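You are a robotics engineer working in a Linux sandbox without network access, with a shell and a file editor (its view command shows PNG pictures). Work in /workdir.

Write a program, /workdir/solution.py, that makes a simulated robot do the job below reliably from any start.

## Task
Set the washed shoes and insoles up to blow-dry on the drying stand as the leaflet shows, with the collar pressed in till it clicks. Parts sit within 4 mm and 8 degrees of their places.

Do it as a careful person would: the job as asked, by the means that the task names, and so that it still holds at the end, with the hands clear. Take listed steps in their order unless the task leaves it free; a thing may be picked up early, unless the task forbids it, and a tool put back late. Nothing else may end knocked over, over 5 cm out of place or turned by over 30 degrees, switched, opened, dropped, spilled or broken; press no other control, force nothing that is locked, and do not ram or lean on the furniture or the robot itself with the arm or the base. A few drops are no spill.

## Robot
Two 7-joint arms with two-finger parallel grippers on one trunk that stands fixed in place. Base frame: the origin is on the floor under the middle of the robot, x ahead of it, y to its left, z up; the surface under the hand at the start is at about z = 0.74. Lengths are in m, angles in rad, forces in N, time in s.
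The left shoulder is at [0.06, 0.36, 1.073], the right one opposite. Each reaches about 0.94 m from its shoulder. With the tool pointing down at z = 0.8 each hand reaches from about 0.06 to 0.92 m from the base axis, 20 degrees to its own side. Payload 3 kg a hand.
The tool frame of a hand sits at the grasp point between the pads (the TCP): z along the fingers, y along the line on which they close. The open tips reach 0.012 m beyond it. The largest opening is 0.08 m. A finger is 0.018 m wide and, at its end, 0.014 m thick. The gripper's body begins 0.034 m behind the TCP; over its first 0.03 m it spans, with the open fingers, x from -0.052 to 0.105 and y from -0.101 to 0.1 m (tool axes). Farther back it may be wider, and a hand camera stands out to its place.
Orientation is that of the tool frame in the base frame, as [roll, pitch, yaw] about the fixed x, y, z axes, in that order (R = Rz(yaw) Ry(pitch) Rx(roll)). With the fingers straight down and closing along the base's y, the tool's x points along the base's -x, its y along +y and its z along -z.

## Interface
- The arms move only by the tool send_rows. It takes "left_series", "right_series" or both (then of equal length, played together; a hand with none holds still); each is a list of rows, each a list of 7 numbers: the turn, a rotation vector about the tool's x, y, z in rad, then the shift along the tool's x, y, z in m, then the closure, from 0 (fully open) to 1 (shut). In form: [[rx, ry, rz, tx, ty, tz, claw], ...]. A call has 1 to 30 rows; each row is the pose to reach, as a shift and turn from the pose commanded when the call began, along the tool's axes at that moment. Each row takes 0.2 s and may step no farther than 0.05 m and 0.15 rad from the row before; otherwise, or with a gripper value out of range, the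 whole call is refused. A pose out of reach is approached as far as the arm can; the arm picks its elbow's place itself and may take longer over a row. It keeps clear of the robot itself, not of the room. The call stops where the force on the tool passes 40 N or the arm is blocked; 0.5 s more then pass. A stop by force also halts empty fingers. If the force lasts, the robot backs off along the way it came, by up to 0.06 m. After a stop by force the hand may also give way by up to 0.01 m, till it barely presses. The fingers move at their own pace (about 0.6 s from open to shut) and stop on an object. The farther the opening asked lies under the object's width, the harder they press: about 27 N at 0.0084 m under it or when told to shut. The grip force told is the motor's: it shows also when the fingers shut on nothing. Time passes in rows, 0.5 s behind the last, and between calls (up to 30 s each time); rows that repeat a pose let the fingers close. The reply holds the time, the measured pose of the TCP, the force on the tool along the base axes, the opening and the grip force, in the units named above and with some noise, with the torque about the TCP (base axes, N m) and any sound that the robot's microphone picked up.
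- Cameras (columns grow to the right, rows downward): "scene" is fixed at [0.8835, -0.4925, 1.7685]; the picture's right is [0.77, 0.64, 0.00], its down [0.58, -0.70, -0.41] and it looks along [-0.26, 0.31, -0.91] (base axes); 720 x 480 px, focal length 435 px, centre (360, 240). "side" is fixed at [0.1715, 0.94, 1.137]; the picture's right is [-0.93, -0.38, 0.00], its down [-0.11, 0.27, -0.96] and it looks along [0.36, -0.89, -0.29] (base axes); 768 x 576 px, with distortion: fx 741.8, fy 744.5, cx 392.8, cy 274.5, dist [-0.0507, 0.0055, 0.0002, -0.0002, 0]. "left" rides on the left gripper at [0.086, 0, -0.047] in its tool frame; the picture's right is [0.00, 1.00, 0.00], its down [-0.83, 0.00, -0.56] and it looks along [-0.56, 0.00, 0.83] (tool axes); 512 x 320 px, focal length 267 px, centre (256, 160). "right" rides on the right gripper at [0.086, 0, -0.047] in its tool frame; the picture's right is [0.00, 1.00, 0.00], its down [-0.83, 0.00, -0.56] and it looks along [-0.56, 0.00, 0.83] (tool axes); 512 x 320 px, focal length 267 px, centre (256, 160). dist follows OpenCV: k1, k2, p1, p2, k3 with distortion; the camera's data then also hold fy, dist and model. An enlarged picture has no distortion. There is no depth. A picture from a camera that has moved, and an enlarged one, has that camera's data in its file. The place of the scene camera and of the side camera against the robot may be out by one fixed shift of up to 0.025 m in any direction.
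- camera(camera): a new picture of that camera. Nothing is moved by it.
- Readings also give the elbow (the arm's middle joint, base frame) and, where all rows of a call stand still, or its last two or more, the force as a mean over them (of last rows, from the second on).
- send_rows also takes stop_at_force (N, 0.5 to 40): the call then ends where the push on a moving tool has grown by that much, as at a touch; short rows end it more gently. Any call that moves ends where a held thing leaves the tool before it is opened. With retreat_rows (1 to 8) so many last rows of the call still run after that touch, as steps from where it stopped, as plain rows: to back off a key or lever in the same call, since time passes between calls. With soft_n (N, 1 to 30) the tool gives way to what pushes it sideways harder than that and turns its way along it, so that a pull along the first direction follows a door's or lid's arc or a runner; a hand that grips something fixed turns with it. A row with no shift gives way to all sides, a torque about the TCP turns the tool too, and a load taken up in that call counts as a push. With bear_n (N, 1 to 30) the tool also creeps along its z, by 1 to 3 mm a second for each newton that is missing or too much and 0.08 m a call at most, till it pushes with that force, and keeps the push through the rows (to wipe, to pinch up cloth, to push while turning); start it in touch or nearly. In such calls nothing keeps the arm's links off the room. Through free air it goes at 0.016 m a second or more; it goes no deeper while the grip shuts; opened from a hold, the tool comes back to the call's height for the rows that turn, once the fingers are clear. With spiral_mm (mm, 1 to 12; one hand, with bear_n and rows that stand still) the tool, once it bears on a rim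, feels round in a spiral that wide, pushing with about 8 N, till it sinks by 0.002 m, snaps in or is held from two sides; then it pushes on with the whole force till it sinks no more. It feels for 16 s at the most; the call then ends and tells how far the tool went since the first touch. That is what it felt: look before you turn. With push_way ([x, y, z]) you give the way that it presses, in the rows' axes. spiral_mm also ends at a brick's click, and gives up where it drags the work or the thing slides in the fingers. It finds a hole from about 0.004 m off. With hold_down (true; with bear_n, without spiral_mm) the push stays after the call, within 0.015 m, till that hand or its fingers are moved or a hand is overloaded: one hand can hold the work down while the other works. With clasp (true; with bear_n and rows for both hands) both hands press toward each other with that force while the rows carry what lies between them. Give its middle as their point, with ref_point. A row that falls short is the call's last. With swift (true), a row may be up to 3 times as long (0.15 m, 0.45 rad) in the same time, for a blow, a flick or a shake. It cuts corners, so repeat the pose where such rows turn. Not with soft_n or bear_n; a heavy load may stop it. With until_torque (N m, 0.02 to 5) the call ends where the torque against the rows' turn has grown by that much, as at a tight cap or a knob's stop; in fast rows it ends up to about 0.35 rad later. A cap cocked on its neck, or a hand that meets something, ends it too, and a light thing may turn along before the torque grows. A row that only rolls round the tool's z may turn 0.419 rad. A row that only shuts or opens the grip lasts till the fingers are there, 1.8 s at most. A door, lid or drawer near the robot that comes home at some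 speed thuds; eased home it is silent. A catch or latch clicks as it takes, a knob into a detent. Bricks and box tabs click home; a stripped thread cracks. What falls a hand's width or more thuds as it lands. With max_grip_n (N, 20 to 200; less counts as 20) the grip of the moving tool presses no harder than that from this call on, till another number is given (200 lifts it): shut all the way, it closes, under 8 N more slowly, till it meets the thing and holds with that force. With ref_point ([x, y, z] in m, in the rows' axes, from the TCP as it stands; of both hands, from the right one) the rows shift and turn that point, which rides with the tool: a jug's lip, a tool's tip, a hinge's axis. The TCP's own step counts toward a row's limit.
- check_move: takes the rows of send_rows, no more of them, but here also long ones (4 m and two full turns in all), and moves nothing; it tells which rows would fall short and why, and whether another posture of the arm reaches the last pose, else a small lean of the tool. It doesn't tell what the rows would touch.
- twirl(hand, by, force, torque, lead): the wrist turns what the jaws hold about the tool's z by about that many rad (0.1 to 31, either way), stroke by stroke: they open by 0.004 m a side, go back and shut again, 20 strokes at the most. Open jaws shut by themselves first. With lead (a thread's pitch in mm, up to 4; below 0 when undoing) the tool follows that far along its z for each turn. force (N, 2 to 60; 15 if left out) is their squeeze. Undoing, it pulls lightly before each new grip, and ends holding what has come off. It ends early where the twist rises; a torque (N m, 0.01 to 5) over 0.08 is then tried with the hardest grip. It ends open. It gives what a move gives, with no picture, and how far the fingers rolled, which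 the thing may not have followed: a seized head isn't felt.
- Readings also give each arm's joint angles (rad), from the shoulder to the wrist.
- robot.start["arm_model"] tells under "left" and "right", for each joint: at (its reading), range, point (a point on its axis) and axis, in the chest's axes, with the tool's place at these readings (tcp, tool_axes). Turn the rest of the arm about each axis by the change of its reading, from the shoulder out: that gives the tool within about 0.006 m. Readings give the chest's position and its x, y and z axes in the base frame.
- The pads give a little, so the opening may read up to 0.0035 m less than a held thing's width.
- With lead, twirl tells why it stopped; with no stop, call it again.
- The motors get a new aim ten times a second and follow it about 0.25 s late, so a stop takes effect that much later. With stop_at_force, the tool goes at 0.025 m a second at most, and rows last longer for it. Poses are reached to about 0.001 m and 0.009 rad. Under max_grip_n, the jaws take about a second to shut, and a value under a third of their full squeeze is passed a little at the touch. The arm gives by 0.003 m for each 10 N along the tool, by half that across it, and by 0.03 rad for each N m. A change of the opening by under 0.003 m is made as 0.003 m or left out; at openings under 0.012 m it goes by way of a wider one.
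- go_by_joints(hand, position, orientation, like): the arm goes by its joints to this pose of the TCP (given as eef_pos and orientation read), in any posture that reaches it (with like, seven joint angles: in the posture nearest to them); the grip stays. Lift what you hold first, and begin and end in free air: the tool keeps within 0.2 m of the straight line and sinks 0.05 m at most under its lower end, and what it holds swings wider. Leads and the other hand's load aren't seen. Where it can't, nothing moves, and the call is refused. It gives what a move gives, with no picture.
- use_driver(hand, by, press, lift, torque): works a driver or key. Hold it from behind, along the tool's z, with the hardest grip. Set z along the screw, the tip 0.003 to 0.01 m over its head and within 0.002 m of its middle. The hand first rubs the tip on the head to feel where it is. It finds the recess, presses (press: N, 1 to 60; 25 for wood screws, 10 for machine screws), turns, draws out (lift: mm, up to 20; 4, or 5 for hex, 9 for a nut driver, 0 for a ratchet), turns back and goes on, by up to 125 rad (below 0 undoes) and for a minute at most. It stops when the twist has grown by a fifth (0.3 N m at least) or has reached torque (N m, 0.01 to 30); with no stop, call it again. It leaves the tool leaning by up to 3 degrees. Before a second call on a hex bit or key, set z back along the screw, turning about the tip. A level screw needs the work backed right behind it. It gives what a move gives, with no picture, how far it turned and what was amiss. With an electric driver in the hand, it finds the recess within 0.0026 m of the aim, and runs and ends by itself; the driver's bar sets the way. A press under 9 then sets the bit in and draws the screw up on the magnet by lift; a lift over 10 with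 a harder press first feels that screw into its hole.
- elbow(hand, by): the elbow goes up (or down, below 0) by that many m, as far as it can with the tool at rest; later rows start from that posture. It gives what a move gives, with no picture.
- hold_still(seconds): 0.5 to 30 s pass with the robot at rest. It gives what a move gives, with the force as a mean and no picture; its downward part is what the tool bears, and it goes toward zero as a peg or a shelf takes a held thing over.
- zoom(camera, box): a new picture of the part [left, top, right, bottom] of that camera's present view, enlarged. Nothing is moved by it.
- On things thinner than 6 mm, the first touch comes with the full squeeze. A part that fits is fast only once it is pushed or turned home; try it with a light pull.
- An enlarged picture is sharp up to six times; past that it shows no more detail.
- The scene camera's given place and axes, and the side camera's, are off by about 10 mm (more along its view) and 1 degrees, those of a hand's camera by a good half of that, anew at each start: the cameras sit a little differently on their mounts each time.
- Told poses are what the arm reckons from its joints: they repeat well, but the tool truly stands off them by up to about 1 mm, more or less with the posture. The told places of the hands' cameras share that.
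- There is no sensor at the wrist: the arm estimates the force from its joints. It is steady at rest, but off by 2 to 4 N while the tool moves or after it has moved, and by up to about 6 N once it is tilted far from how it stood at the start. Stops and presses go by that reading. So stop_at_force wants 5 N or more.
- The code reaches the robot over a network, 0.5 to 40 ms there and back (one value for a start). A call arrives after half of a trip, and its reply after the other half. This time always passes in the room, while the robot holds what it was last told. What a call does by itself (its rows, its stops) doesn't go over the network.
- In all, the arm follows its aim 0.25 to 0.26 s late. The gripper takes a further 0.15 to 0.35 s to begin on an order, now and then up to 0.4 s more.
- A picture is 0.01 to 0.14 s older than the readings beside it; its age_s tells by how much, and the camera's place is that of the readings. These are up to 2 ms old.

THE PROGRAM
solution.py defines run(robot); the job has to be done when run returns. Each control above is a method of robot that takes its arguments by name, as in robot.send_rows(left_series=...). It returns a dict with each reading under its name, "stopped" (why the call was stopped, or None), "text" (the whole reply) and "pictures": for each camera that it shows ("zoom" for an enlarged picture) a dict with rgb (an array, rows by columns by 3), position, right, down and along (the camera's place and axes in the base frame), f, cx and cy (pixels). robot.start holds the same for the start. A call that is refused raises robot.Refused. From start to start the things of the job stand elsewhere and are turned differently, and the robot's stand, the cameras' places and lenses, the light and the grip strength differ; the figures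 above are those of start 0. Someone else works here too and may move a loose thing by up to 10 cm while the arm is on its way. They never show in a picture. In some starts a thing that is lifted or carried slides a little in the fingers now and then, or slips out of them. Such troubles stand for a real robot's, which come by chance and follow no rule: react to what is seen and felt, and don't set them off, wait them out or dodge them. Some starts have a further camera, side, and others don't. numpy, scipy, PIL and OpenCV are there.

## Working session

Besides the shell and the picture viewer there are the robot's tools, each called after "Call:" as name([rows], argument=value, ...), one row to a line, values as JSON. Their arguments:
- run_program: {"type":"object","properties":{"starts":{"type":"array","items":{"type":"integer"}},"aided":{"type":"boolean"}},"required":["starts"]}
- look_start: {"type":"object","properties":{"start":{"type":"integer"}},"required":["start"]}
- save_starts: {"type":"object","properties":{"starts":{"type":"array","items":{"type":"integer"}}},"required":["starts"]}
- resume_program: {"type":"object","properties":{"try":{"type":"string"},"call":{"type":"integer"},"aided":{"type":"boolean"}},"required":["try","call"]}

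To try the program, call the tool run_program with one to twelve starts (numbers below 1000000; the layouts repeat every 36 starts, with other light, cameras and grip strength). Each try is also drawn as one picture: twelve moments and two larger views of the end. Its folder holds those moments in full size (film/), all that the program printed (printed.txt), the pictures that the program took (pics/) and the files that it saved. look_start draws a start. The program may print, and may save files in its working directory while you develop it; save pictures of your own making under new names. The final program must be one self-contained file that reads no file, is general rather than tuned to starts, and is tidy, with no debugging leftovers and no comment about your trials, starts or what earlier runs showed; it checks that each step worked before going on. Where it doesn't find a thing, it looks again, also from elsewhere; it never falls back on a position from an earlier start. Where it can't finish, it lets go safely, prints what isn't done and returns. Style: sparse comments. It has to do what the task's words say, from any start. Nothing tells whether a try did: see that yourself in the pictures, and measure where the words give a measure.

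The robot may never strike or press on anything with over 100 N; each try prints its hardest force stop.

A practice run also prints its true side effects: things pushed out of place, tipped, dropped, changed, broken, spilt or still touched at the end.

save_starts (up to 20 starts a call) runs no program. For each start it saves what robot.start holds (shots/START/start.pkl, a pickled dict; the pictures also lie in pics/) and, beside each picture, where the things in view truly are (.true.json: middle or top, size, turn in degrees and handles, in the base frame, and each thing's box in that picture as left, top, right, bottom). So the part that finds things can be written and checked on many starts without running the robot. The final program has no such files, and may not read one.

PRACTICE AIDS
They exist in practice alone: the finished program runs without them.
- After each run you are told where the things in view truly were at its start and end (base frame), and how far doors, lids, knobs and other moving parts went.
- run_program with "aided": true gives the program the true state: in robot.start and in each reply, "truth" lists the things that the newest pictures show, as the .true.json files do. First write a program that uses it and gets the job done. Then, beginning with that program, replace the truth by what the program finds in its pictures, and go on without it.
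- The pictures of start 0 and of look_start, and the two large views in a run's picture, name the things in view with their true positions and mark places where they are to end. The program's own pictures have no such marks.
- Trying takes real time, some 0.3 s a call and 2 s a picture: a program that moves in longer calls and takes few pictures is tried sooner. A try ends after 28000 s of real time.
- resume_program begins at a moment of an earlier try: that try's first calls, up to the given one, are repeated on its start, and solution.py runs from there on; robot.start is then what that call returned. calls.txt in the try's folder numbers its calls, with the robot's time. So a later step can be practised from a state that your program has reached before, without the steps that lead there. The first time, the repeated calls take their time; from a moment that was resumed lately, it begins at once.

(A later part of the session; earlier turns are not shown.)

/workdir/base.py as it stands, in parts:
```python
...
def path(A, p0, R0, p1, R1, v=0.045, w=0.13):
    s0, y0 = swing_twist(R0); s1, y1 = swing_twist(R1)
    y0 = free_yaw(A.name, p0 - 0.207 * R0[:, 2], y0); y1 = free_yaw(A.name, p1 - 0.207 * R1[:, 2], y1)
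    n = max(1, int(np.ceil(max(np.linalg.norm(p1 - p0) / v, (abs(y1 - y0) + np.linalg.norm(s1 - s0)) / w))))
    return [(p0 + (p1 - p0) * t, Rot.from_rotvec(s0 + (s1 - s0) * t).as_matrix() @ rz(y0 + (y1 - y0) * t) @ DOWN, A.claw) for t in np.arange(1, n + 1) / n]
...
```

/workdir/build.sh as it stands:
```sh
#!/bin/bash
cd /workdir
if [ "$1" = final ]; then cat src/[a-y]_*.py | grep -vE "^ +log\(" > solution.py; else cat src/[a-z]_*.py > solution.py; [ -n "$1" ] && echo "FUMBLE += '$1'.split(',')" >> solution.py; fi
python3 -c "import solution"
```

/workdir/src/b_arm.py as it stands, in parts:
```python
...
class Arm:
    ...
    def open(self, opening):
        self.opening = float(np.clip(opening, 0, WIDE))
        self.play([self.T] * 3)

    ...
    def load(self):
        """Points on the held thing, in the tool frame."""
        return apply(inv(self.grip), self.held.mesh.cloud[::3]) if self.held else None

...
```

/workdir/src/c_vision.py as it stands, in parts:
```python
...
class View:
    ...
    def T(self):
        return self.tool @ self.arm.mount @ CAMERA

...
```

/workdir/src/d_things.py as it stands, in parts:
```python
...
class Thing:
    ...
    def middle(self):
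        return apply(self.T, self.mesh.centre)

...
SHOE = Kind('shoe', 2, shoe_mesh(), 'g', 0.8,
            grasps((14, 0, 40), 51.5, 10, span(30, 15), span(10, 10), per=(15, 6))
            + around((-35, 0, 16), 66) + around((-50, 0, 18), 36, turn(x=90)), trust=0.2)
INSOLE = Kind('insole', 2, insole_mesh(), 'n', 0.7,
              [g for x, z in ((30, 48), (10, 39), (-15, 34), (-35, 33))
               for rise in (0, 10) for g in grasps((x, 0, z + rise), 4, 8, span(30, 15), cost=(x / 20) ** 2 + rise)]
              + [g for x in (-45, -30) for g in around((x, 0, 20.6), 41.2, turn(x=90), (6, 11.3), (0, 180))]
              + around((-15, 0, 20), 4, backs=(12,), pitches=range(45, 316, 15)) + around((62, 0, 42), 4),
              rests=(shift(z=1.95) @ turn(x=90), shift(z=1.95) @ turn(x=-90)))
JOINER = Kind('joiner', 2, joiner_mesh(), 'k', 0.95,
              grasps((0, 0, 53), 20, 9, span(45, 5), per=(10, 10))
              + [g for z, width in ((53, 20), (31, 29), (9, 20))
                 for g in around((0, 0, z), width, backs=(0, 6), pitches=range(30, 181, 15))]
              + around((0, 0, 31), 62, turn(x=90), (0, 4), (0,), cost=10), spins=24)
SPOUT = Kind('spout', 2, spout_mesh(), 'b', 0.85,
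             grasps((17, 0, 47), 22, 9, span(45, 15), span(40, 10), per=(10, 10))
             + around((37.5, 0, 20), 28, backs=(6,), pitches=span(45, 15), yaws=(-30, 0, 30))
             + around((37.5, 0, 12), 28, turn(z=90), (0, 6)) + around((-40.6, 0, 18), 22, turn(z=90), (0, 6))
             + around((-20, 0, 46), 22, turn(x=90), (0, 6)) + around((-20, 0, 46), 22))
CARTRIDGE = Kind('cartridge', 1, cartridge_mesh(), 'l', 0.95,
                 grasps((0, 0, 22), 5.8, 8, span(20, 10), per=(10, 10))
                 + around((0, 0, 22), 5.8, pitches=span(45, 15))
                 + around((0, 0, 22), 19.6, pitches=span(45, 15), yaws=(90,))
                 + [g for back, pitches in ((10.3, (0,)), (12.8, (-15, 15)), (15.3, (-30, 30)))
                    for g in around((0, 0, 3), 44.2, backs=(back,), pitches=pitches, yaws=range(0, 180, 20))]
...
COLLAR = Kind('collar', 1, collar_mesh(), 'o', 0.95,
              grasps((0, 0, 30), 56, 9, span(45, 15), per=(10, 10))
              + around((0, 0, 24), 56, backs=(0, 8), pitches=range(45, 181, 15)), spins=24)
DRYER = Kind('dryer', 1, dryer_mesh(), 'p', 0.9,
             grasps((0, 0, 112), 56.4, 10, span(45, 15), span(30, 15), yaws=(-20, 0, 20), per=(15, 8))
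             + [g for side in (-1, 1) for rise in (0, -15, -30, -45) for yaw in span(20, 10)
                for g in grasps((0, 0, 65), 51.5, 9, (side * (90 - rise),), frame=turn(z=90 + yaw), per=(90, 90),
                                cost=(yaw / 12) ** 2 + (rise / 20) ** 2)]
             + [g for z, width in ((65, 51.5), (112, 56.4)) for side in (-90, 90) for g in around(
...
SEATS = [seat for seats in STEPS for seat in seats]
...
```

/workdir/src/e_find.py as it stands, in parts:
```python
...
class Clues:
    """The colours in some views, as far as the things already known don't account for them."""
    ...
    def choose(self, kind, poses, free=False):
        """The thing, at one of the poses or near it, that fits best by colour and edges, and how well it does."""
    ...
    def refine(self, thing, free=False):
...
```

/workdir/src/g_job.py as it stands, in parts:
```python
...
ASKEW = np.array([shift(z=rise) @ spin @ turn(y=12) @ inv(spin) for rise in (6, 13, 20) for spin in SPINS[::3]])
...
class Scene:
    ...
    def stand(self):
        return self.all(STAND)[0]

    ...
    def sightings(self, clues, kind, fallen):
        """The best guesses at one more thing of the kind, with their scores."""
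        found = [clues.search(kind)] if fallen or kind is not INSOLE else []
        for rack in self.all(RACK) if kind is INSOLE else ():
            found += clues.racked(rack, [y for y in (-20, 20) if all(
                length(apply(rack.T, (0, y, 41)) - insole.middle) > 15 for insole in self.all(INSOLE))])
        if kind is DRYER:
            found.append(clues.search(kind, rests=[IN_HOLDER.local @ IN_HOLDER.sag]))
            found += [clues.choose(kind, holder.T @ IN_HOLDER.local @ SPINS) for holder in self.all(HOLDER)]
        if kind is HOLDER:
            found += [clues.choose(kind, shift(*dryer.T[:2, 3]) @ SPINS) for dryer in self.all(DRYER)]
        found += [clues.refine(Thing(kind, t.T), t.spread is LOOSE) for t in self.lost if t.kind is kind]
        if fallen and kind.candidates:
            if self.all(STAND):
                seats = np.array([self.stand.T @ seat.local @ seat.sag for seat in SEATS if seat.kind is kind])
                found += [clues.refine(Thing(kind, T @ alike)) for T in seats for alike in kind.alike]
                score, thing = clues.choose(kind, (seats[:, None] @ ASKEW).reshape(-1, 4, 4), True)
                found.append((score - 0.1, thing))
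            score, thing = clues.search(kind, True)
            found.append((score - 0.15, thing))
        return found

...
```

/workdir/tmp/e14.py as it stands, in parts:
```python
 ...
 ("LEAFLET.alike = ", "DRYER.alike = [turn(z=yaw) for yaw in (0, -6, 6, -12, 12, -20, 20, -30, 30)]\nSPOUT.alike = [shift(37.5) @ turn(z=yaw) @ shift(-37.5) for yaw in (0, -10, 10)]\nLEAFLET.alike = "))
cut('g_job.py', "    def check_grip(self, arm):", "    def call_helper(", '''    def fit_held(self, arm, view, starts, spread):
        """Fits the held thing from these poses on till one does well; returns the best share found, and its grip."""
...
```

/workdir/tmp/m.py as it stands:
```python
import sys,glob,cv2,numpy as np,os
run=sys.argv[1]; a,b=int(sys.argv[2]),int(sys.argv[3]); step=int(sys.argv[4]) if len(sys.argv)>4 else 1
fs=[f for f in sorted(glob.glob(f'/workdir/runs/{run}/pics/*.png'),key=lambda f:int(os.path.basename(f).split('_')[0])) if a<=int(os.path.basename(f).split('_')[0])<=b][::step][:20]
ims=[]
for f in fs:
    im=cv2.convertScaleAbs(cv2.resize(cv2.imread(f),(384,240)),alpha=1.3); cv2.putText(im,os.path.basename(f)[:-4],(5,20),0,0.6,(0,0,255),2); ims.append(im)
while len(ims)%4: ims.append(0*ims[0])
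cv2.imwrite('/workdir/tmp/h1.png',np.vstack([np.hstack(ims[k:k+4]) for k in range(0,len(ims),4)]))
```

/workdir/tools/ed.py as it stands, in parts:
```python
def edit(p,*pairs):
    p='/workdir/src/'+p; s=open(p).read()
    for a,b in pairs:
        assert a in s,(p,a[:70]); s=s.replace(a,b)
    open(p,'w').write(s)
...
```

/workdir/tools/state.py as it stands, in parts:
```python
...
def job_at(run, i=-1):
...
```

```bash
cd /workdir; cat > tmp/t1.py <<'EOF'
from tools.state import *
import time
S.log=lambda *a: None
def near(job,clues,kind):
    seats = np.array([job.stand.T @ seat.local @ seat.sag for seat in SEATS if seat.kind is kind])
    return max([clues.refine(Thing(kind,T),True) for T in (seats[:, None] @ ASKEW).reshape(-1, 4, 4)],key=first)
def pr(tag,f,t0): print('  ',tag,round(f[0],2),f[1].middle.round().tolist(),round(np.degrees(np.arccos(min(f[1].T[2,2],1)))),round(time.time()-t0,1))
arms,V=load('068_start223')
for lo,hi in ((600,611),(612,622),(623,657),(658,698)):
    W=[v for v in V if lo<=v.d['n']<=hi]
    for v in W: v.arm.white=v.d['white']
    job=job_at('068_start223',[v.d['i'] for v in V if v.d['n']==622][0]); job.lost=[]; job.built_in={}
    t0=time.time(); clues=Clues(W,job.things,job.table); pr((lo,hi),near(job,clues,JOINER),t0)
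for run in ('068_start223','068_start210','068_start213','068_start225'):
    arms,V=load(run,lambda d:d['n']<66)
    W=V[8:14]
    for v in W: v.arm.white=V[-1].d['white']
    job=job_at(run,V[-1].d['i']); clues=Clues(W,job.things,job.table); print(run,len(W))
    for kind in (SHOE,INSOLE,JOINER,SPOUT,CARTRIDGE,COLLAR,DRYER):
        t0=time.time(); pr((kind.name,kind.needs),near(job,clues,kind),t0)
EOF
./py tmp/t1.py
```

```text
   (600, 611) 0.96 [790.0, -47.0, 66.0] 13 2.8
   (612, 622) 0.96 [790.0, -47.0, 66.0] 14 2.9
   (623, 657) 0.94 [790.0, -47.0, 67.0] 15 4.0
   (658, 698) 0.9 [790.0, -47.0, 67.0] 14 3.6
068_start223 6
   ('shoe', 0.8) 0.36 [713.0, 88.0, 49.0] 17 2.9
   ('insole', 0.7) 0.3 [661.0, 82.0, 49.0] 15 2.5
   ('joiner', 0.95) 0.39 [790.0, -49.0, 58.0] 176 2.8
   ('spout', 0.85) 0.29 [712.0, -3.0, 93.0] 18 2.8
   ('cartridge', 0.95) 0.42 [749.0, -114.0, 47.0] 3 1.3
   ('collar', 0.95) 0.27 [751.0, -112.0, 60.0] 15 1.5
   ('dryer', 0.9) 0.08 [746.0, -141.0, 145.0] 11 2.3
068_start210 6
   ('shoe', 0.8) 0.34 [615.0, -19.0, 49.0] 14 3.0
   ('insole', 0.7) 0.29 [571.0, -26.0, 50.0] 16 2.5
   ('joiner', 0.95) 0.34 [703.0, -157.0, 54.0] 161 2.6
   ('spout', 0.85) 0.17 [696.0, -122.0, 90.0] 17 2.7
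   ('cartridge', 0.95) 0.47 [655.0, -223.0, 48.0] 2 1.1
   ('collar', 0.95) 0.06 [658.0, -219.0, 57.0] 12 1.4
   ('dryer', 0.9) 0.09 [649.0, -252.0, 146.0] 11 2.3
068_start213 6
   ('shoe', 0.8) 0.36 [591.0, 78.0, 47.0] 12 2.8
   ('insole', 0.7) 0.24 [548.0, 81.0, 54.0] 12 2.4
   ('joiner', 0.95) 0.32 [669.0, -59.0, 54.0] 151 2.6
   ('spout', 0.85) 0.13 [591.0, -16.0, 89.0] 9 2.6
   ('cartridge', 0.95) 0.49 [618.0, -120.0, 47.0] 3 1.2
   ('collar', 0.95) 0.08 [621.0, -118.0, 58.0] 11 1.4
   ('dryer', 0.9) 0.15 [628.0, -166.0, 135.0] 14 2.1
068_start225 6
   ('shoe', 0.8) 0.32 [583.0, 77.0, 49.0] 17 2.9
   ('insole', 0.7) 0.15 [527.0, 70.0, 52.0] 12 2.7
   ('joiner', 0.95) 0.34 [667.0, -57.0, 55.0] 151 2.7
   ('spout', 0.85) 0.09 [583.0, -11.0, 95.0] 22 2.7
   ('cartridge', 0.95) 0.48 [622.0, -122.0, 48.0] 2 1.1
   ('collar', 0.95) 0.11 [625.0, -122.0, 60.0] 8 1.4
   ('dryer', 0.9) 0.06 [637.0, -166.0, 133.0] 12 2.1
```

```bash
cd /workdir; cat > tmp/e1.py <<'EOF'
import sys; sys.path.insert(0,'/workdir')
from tools.ed import *
edit('g_job.py',
('''                score, thing = clues.choose(kind, (seats[:, None] @ ASKEW).reshape(-1, 4, 4), True)
                found.append((score - 0.1, thing))
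''','''                for score, thing in (clues.refine(Thing(kind, T @ askew), True) for T in seats for askew in ASKEW):
                    found.append((max(score, kind.needs * (score > 0.8)), thing))
'''))
EOF
python3 tmp/e1.py; ./build.sh; cat runs/067_start225/printed.txt; tail -1 runs/067_start225/calls.txt
```

```text
All parts are in place.
1204 1884.2 s send_rows
```

View /workdir/runs/067_start225/film.png

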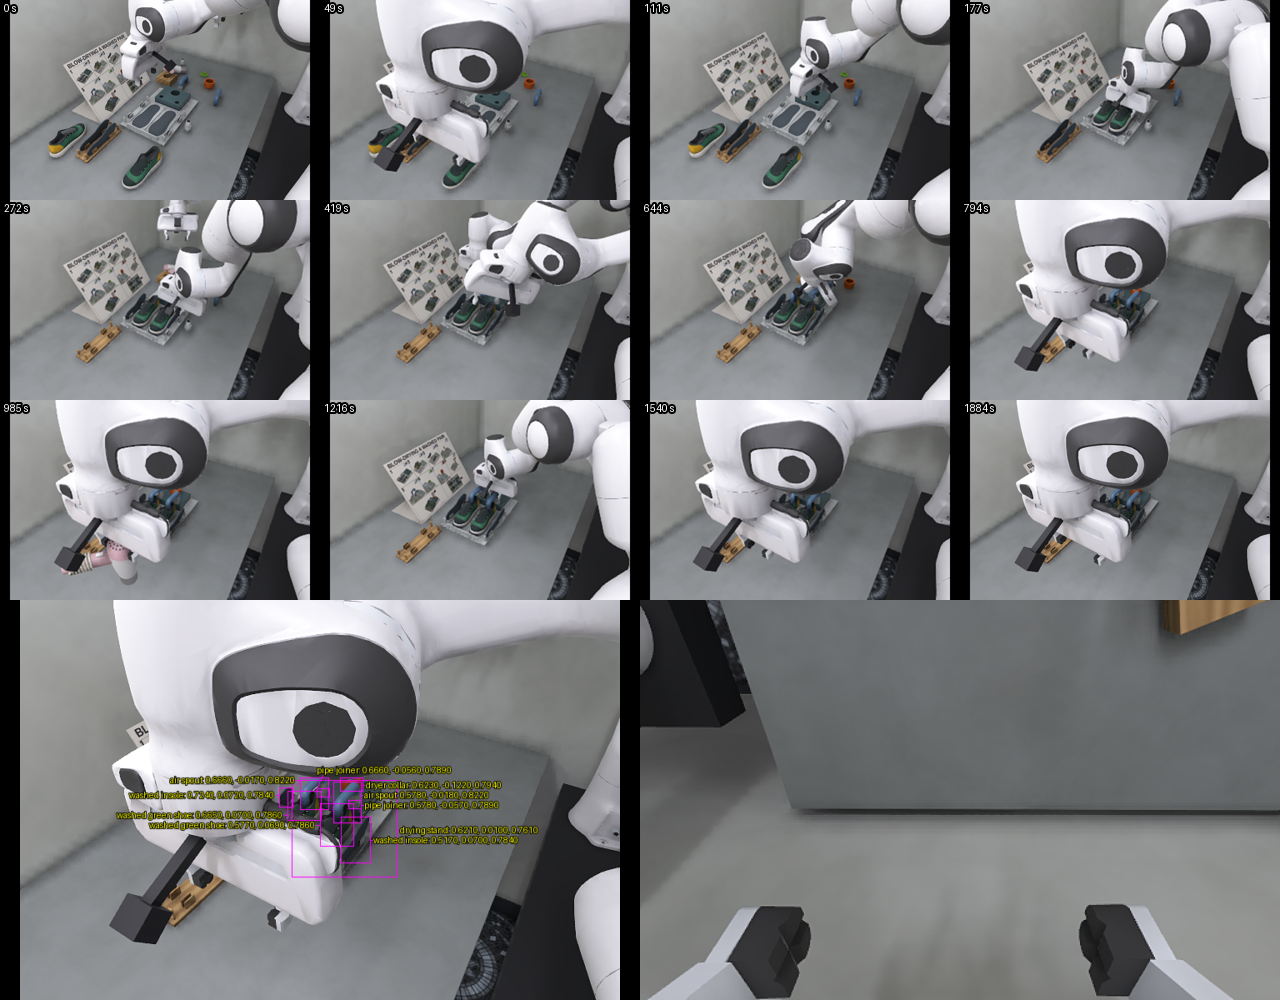

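```bash
cd /workdir; awk '$2>730 && $2<740' runs/067_start225/calls.txt | head -2; ls runs/067_start225/pics | sort -n | grep png | tail -1; python3 tmp/m.py 067_start225 570 900 5; cp tmp/h1.png tmp/h2.png; python3 tmp/m.py 067_start225 900 1300 5
```

```text
529 730.5 s send_rows
530 730.5 s camera
1267_right.png
```

View /workdir/tmp/h2.png

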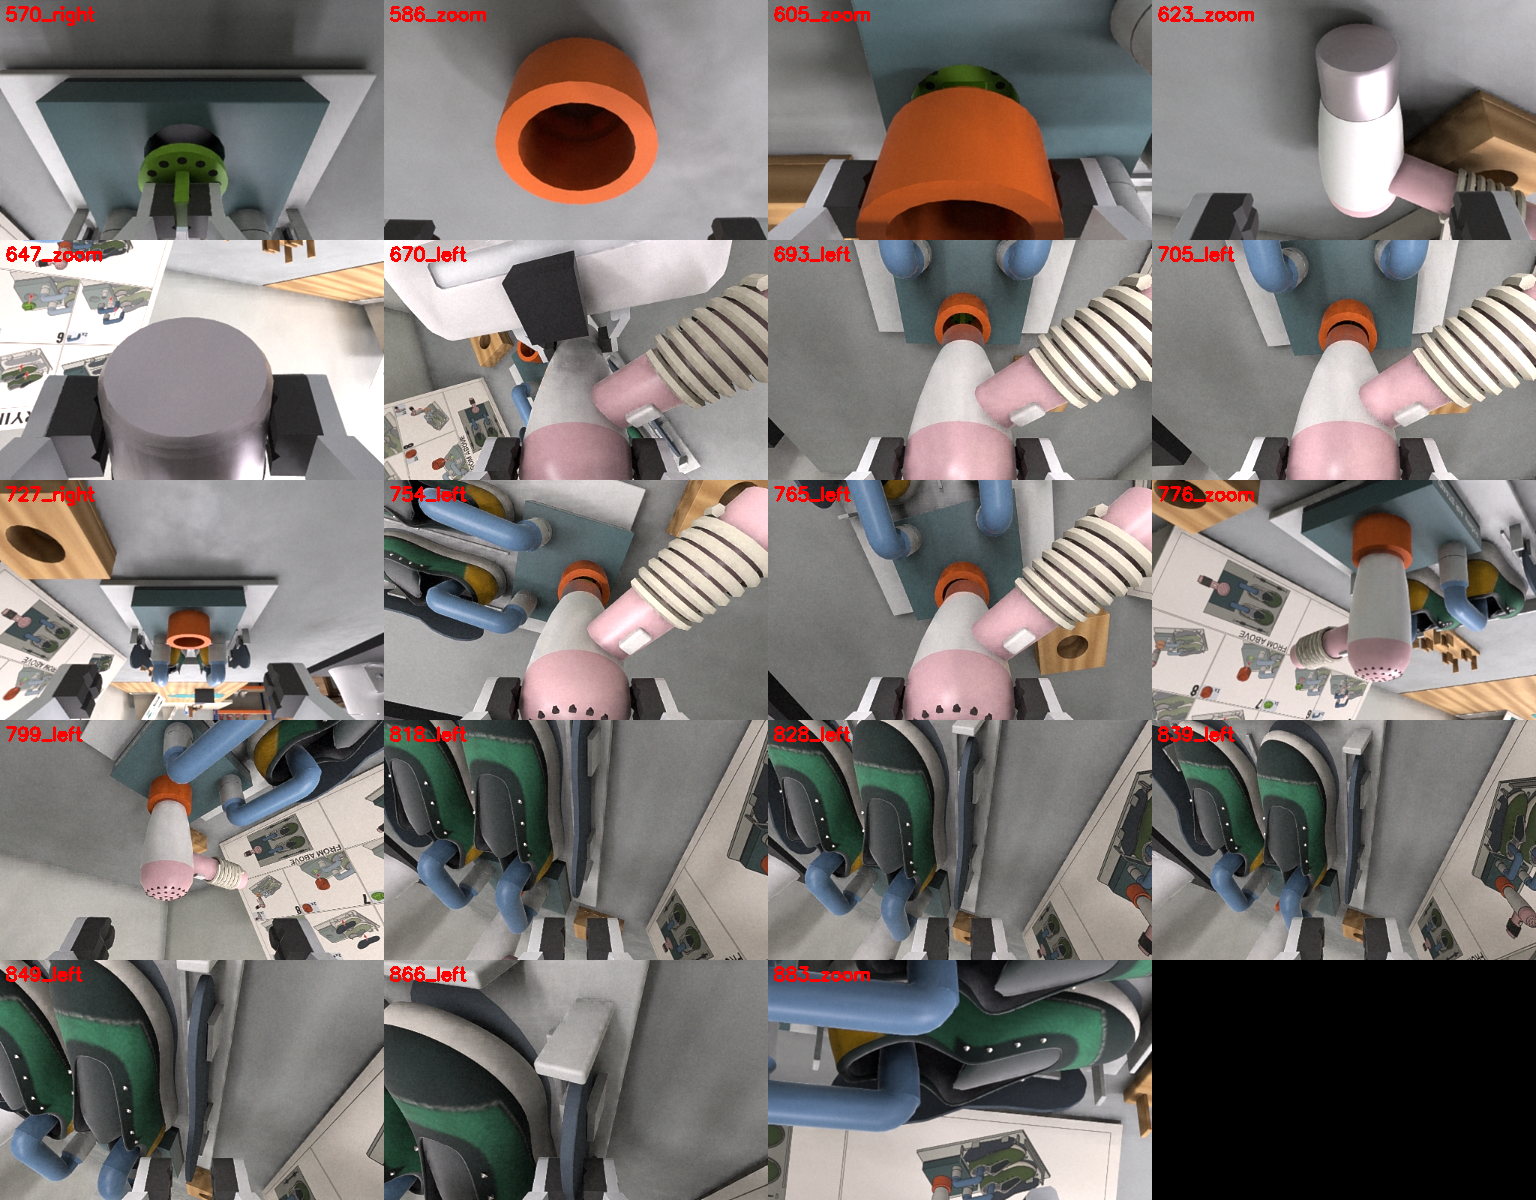

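View /workdir/tmp/h1.png

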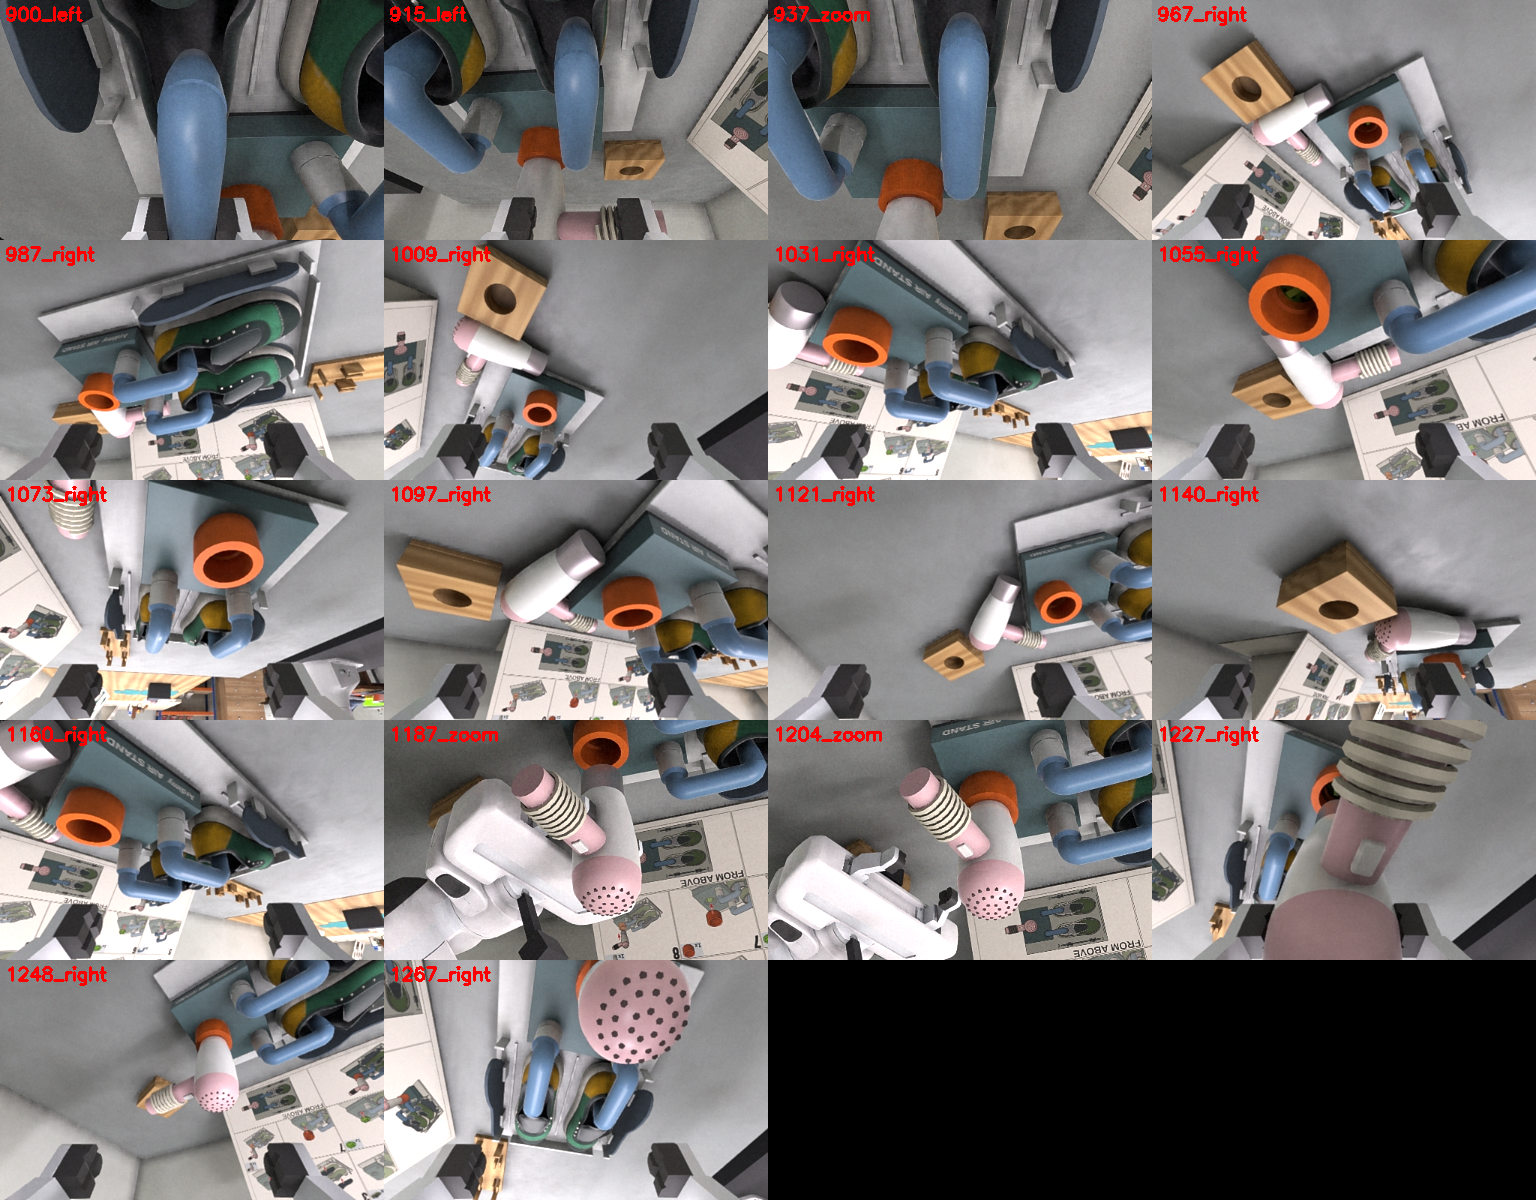

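```bash
cd /workdir; python3 tmp/m.py 067_start225 937 968 1; cp tmp/h1.png tmp/h2.png; python3 tmp/m.py 067_start225 690 776 1; python3 - <<'EOF'
import json,glob,os
for f in sorted(glob.glob('/workdir/runs/067_start225/pics/*.json'),key=lambda f:int(os.path.basename(f).split('_')[0])):
    n=int(os.path.basename(f).split('_')[0])
    if 937<=n<=968: d=json.load(open(f)); print(n,{k:v for k,v in d.items() if k in('position','along','time')})
EOF
```

```text
937 {'position': [0.6639, 0.0811, 0.9412], 'along': [0.0132, -0.7589, -0.6511]}
947 {'position': [0.7164, -0.1339, 1.0295], 'along': [-0.5845, 0.0875, -0.8067]}
949 {'position': [0.7145, -0.1323, 0.9998], 'along': [-0.5874, 0.0731, -0.806]}
957 {'position': [0.7125, -0.1329, 0.9441], 'along': [-0.5877, 0.0689, -0.8062]}
964 {'position': [0.4662, -0.1245, 1.0402], 'along': [0.5537, 0.0009, -0.8327]}
967 {'position': [0.5663, -0.2988, 1.0392], 'along': [0.2808, 0.487, -0.827]}
```

View /workdir/tmp/h2.png

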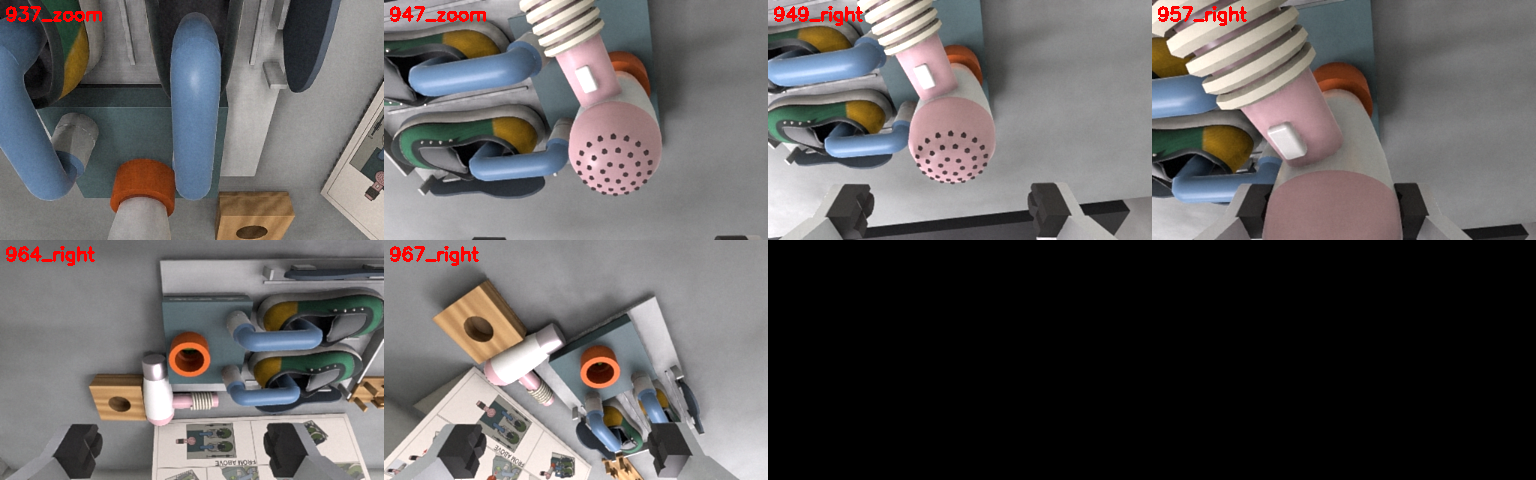

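View /workdir/tmp/h1.png

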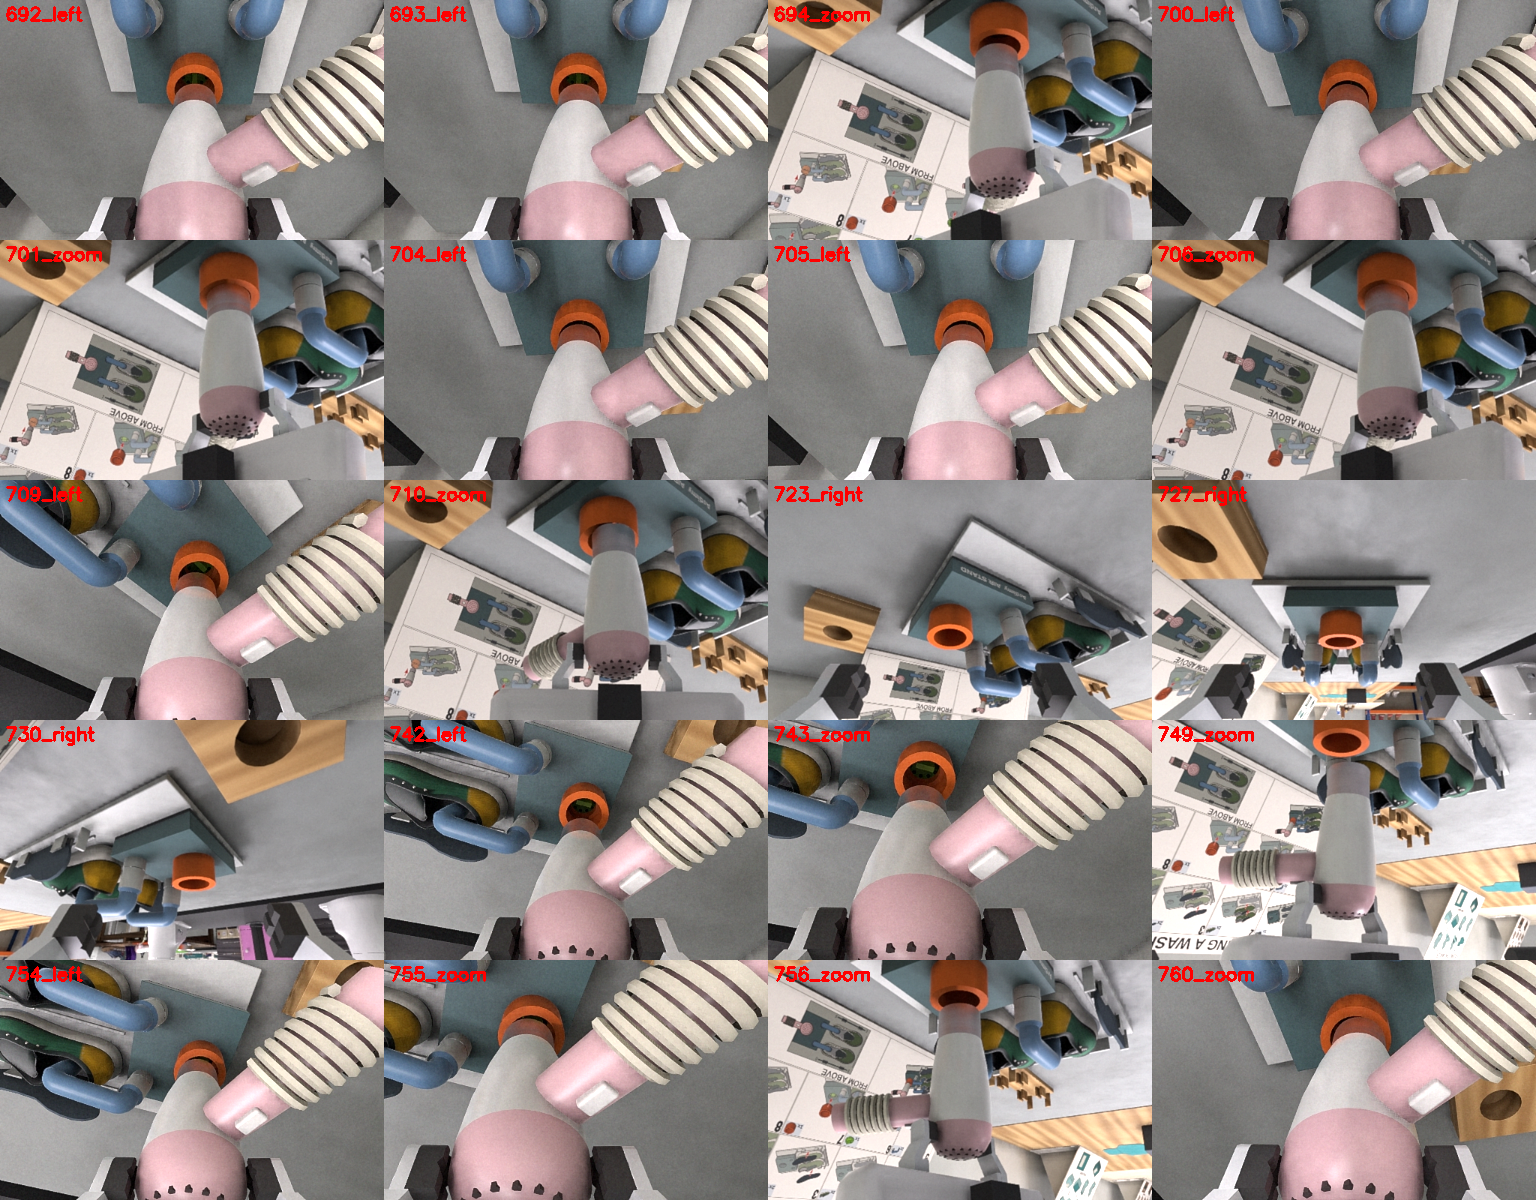

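```bash
cd /workdir; python3 - <<'EOF'
import json,glob,os,numpy as np
calls=[l.split() for l in open('runs/067_start225/calls.txt')]
pics=[c for c in calls if c[3] in('camera','zoom')]
fs=sorted(glob.glob('runs/067_start225/pics/*.json'),key=lambda f:int(os.path.basename(f).split('_')[0]))
fs=[f for f in fs if int(os.path.basename(f).split('_')[0])>0]
print(len(pics),len(fs))
name={c[0]:f for c,f in zip(pics,fs)}
for c in calls:
    f=name.get(c[0]); n=int(c[0])
    if 640<=n<=690 or 895<=n<=915:
        d=f and json.load(open(f))
        print(*c, f and (os.path.basename(f), d['position'], round(np.degrees(np.arctan2(d['right'][1],d['right'][0])),1)) or '')
EOF
```

```text
304 304
640 902.6 s zoom ('694_zoom.json', [0.3175, -0.4707, 1.1752], np.float64(134.8))
641 907.8 s send_rows 
642 908.7 s send_rows 
643 909.6 s send_rows 
644 910.5 s send_rows 
645 913.3 s send_rows 
646 913.3 s camera ('700_left.json', [0.6349, -0.0297, 0.9793], np.float64(-6.9))
647 913.9 s zoom ('701_zoom.json', [0.3174, -0.4706, 1.1752], np.float64(134.8))
648 919.8 s send_rows 
649 920.5 s send_rows 
650 920.5 s camera ('704_left.json', [0.6351, -0.0294, 0.9789], np.float64(-6.9))
651 920.5 s camera ('705_left.json', [0.6351, -0.0294, 0.9789], np.float64(-6.9))
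652 921.1 s zoom ('706_zoom.json', [0.3174, -0.4706, 1.1752], np.float64(134.8))
653 928.0 s send_rows 
654 929.5 s send_rows 
655 929.5 s camera ('709_left.json', [0.6869, -0.0551, 0.9803], np.float64(-44.9))
656 930.0 s zoom ('710_zoom.json', [0.3174, -0.4706, 1.1752], np.float64(134.8))
657 935.9 s send_rows 
658 952.6 s send_rows 
659 953.7 s send_rows 
660 957.2 s send_rows 
661 959.3 s go_by_joints 
662 962.6 s send_rows 
663 963.9 s send_rows 
664 966.1 s go_by_joints 
665 968.1 s send_rows 
666 969.5 s go_by_joints 
667 971.4 s send_rows 
668 971.4 s camera ('723_right.json', [0.4354, -0.2224, 0.9495], np.float64(120.0))
669 973.8 s send_rows 
670 975.1 s send_rows 
671 976.3 s go_by_joints 
672 976.3 s camera ('727_right.json', [0.6221, -0.3699, 0.8987], np.float64(179.8))
673 978.7 s send_rows 
674 980.0 s send_rows 
675 980.0 s camera ('730_right.json', [0.8432, -0.2432, 0.9], np.float64(-120.5))
676 985.5 s send_rows 
677 987.8 s send_rows 
678 989.9 s send_rows 
679 991.2 s go_by_joints 
680 993.3 s send_rows 
681 994.2 s send_rows 
682 996.9 s send_rows 
683 999.4 s send_rows 
684 1001.0 s go_by_joints 
685 1002.1 s send_rows 
686 1002.1 s camera ('742_left.json', [0.7101, -0.0954, 1.0195], np.float64(-75.0))
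687 1002.2 s zoom ('743_zoom.json', [0.7102, -0.0953, 1.0194], np.float64(-75.0))
688 1005.0 s send_rows 
689 1007.1 s send_rows 
690 1008.4 s go_by_joints 
895 1284.2 s send_rows 
896 1284.2 s camera ('957_right.json', [0.7125, -0.1329, 0.9441], np.float64(-98.5))
897 1286.1 s send_rows 
898 1287.9 s send_rows 
899 1290.4 s send_rows 
900 1293.8 s send_rows 
901 1296.3 s send_rows 
902 1297.9 s send_rows 
903 1297.9 s camera ('964_right.json', [0.4662, -0.1245, 1.0402], np.float64(90.3))
904 1300.5 s send_rows 
905 1301.4 s send_rows 
906 1301.4 s camera ('967_right.json', [0.5663, -0.2988, 1.0392], np.float64(149.9))
907 1304.0 s send_rows 
908 1304.9 s send_rows 
909 1304.9 s camera ('970_right.json', [0.7671, -0.2986, 1.04], np.float64(-150.2))
910 1314.6 s send_rows 
911 1317.1 s send_rows 
912 1318.4 s go_by_joints 
913 1319.9 s send_rows 
914 1319.9 s camera ('975_right.json', [0.5682, -0.0472, 0.9375], np.float64(59.7))
915 1322.5 s send_rows 
```

```bash
cd /workdir; cat src/c_vision.py; grep -h "grip dryer\|across dryer" runs/06[0-8]*/log.txt | awk '{for(i=1;i<=NF;i++) if($i=="q") print $(i+1)}' | sort -n | awk '{a[NR]=$1} END{print NR, a[1], a[int(NR*.1)], a[int(NR*.25)], a[int(NR*.5)], a[NR]}'
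```

```text
# ---------------------------------------------------------------- seeing

FINGER = Mesh(([[(x * wide, y, z) for x, y in ((-1, near), (1, near), (1, far), (-1, far))]
                for z, wide, near, far in ((-34, 11, 1, 28), (-22, 11, 1, 26), (-7, 10, -0.6, 16), (13, 10, -0.6, 15),
                                           (13, 0, 7, 7))], 'k'))
SLIDING = np.array([30, 30, 0, 0, 0, 0.5])
LOOSE = np.array([10, 10, 10, 0.2, 0.2, 0.2])
NARROWING = (6, 4, 2.5, 1.5, 1, 1)


def first(pair):
    return pair[0]


def sample(image, pixels):
    return cv2.remap(image, (pixels - 0.5).astype(np.float32), None, cv2.INTER_LINEAR, borderMode=cv2.BORDER_REPLICATE)


class View:
    def __init__(self, arm, picture):
        self.arm, self.rgb = arm, picture['rgb']
        self.tool, self.colours = arm.T, None
        self.f, self.centre = picture['f'], np.array([picture['cx'], picture['cy']])
        self.size = np.array(self.rgb.shape[1::-1])
        self.smooth = cv2.GaussianBlur(np.sqrt(self.rgb.astype(np.float32) + 6), (0, 0), 0.8)
        self.hands = [(FINGER, arm.T @ turn(z=z) @ shift(y=arm.gap / 2)) for z in (0, 180)]
        self.hands.append((hand_mesh(round(arm.partner.gap)), arm.partner.T))

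    @property
    def T(self):
        return self.tool @ self.arm.mount @ CAMERA

    def project(self, points):
        """Pixels of the points, and whether each is in the picture."""
        local = apply(inv(self.T), points)
        pixels = local[..., :2] / np.maximum(local[..., 2:], 1) * self.f + self.centre
        return pixels, (local[..., 2] > 20) & (pixels > 2).all(-1) & (pixels < self.size - 2).all(-1)

    def sees(self, points, things):
        """Which points are in the picture and hidden neither by the things nor by the hands."""
        seen = self.project(points)[1]
        eye = self.T[:3, 3]
        for mesh, T in self.hands + [(thing.mesh, thing.T) for thing in things]:
            near = seen & (length(np.cross(unit(points - eye), apply(T, mesh.centre) - eye)) < mesh.radius)
            if near.any():
                back = inv(T)
                seen[near] = ~mesh.hides(apply(back, eye), apply(back, points[near]))
        return seen

    def outline(self, thing, others):
        """Visible points on the thing's edges, and the directions across these edges in the picture."""
        mesh = thing.mesh
        facing = dot(apply(inv(thing.T), self.T[:3, 3]) - mesh.middles, mesh.normals) > 0
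        a, b = facing[mesh.edges[:, 2:].T]
        ends = apply(thing.T, mesh.vertices)[mesh.edges[(a != b) | (a & mesh.sharp), :2]]
        ends = ends[(apply(inv(self.T), ends)[..., 2] > 10).all(1)]
        if not len(ends):
            return np.zeros((0, 3)), np.zeros((0, 2))
        along = np.diff(self.project(ends)[0], axis=1)[:, 0]
        sizes = length(along) + 1e-6
        total = np.cumsum(sizes)
        marks = np.arange(0, total[-1], max(3, total[-1] / 1200))
        k = np.searchsorted(total, marks)
        points = ends[k, 1] + (ends[k, 0] - ends[k, 1]) * ((total[k] - marks) / sizes[k])[:, None]
        seen = self.sees(points, [thing, *others])
        return points[seen], unit(along[k[seen], ::-1] * (1, -1))

    def edge_offsets(self, pixels, across, reach):
        """How far the nearest edge lies across each pixel, and how distinct it is (0 to 1)."""
        steps = np.arange(-np.ceil(reach) - 2, np.ceil(reach) + 2.1, 0.5)
        profile = sample(self.smooth, pixels[:, None] + across[:, None] * steps[:, None])
        slope = length(profile[:, 2:] - profile[:, :-2])
        before, here, after, steps = slope[:, :-2], slope[:, 1:-1], slope[:, 2:], steps[2:-2]
        merit = np.sqrt(here) * (here >= after) * (here > before) * np.exp(-0.5 * (steps / (0.6 * reach)) ** 2)
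        best = np.arange(len(pixels)), merit.argmax(1)
        before, here, after = before[best], here[best], after[best]
        offsets = steps[best[1]] + 0.5 * np.clip(0.5 * (before - after) / (before - 2 * here + after - 1e-6), -1, 1)
        return offsets, np.minimum(here / 0.8, 1) * (merit[best] > 0) * (here > 0.2)

    def edge_terms(self, thing, others, reach, frame):
        """Least-squares terms that pull the model onto the edges within reach (mm), and the counts of hits and tries.

        The unknowns are the thing's twist in the frame and the turn of the camera about the fingers.
        """
        points, across = self.outline(thing, others)
        if len(points) < 8:
            return np.zeros((9, 10)), np.zeros(2)
        local = apply(inv(self.T), points)
        scale = self.f / np.median(local[:, 2])
        width = max(reach * scale, 2)
        offsets, weights = self.edge_offsets(self.project(points)[0], across, width)
        hits = ((abs(offsets) < max(1.2, 0.8 * scale)) * np.minimum(2 * weights, 1)).sum()
        gain = np.c_[across, -dot(across, local[:, :2]) / local[:, 2]] * self.f / local[:, 2:]
        gain = gain @ self.T[:3, :3].T
        rows = np.hstack([gain @ frame[:3, :3], np.cross(points - frame[:3, 3], gain) @ frame[:3, :3],
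                          np.cross(gain, points - self.tool[:3, 3]) @ self.tool[:3, :3]])
        weights = weights / (1 + (offsets / (0.4 * width)) ** 2) / (0.25 + (0.3 * scale) ** 2)
        weights *= min(0.3, 60 / len(points))
        return rows.T * weights @ np.c_[rows, offsets], np.array([hits, len(points)])


def fit(thing, views, others, reaches, spread, frame=None):
    """Moves the thing's model onto the edges in the views and returns the share of its outline that is found.

    spread tells how far it may shift and turn along the axes of frame; reaches are the search widths in mm.
    """
    lying = frame is None and thing.mesh.lowest(thing.T) < 3
    frame = thing.level if frame is None else frame
    stiffness, total = (np.array(spread) + 1e-6) ** -2.0, np.zeros(6)
    for reach in reaches:
        terms, (hits, tries) = map(sum, zip(*[view.edge_terms(thing, others, reach, frame) for view in views]))
        if lying:
            foot = min(apply(thing.T, thing.mesh.hull), key=lambda point: point[2])
            row = np.r_[UP, np.cross(foot - frame[:3, 3], UP) @ frame[:3, :3], 0, 0, 0, -foot[2]]
            terms += 25 * np.outer(row[:9], row)
        step = np.linalg.solve(terms[:6, :6] + np.diag(stiffness), terms[:6, 9] - stiffness * total)
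        total += step
        thing.T = frame @ twist(step) @ inv(frame) @ thing.T
    return hits / max(tries, 20)


def best_fit(thing, views, others, starts, spread, frame=None, enough=1):
    """Fits from each start in turn till one does well enough, keeps the best pose and returns its share.

    Poses are compared by the length of outline that bears them out, so that none wins by hiding a part.
    """
    fits = []
    for thing.T in starts:
        share = fit(thing, views, others, NARROWING, spread, frame)
        shown = sum(len(view.outline(thing, others)[0]) for view in views)
        fits.append(((share - 0.45 - 0.025 * bool(fits)) * shown ** 0.7, share, thing.T))
        if share > enough:
            break
    _, share, thing.T = max(fits, key=first)
    return share


def locate_fingers(arm, views):
    """Shifts the camera on its mount until the dark pads of the open hand lie where the views show them."""
    view = next(view for view in views if view.arm is arm)
    light = np.mean([view.smooth.sum(2) for view in views if view.arm is arm], 0)
    rim = np.vstack([np.linspace((9, 49.4, 7.6), (9.1, 49.4, -3.4), 8), np.linspace((9, 43, 9.4), (9, 48, 9.4), 8)])
    outward = np.repeat([(0, 1, 0), (0, 0, 1.4)], 8, 0)
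    rim, outward = (np.vstack([half, half * (1, -1, 1)]) for half in (rim, outward))
    for step, count in ((1.4, 15), (0.4, 6), (0.1, 6)):
        shifts = np.array(list(itertools.product(np.arange(-count, count + 1) * step, repeat=3)))
        contrast = 0
        for side in (1, -1):
            points = apply(view.tool, rim + side * max(step, 0.35) * outward - shifts[:, None])
            pixels = view.project(points)[0]
            contrast += side * sample(light, pixels).sum(1)
        arm.mount = shift(*shifts[contrast.argmax()]) @ arm.mount


def calibrate(arms, things, views, reaches):
    """Corrects the turn of the hands' cameras about the fingers together with the poses of the things."""
    stiffness = (np.concatenate([t.spread for t in things] + [[0.015] * 3] * len(arms)) + 1e-6) ** -2.0
    total = np.zeros(len(stiffness))
    for reach in reaches:
        normal, pull = np.diag(stiffness), -stiffness * total
        for (k, thing), view in itertools.product(enumerate(things), views):
            terms = view.edge_terms(thing, [t for t in things if t is not thing], reach, thing.level)[0]
            unknowns = np.r_[6 * k + np.arange(6), 6 * len(things) + 3 * arms.index(view.arm) + np.arange(3)]
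            normal[np.ix_(unknowns, unknowns)] += terms[:, :9] * thing.kind.trust
            pull[unknowns] += terms[:, 9] * thing.kind.trust
        steps = np.linalg.solve(normal, pull)
        total += steps
        for thing, step in zip(things, steps[:6 * len(things)].reshape(-1, 6)):
            thing.T = thing.level @ twist(step) @ inv(thing.level) @ thing.T
        for arm, step in zip(arms, steps[6 * len(things):].reshape(-1, 3)):
            arm.mount = twist(np.r_[0, 0, 0, step]) @ arm.mount
212 0.39 0.47 0.52 0.61 0.99
```

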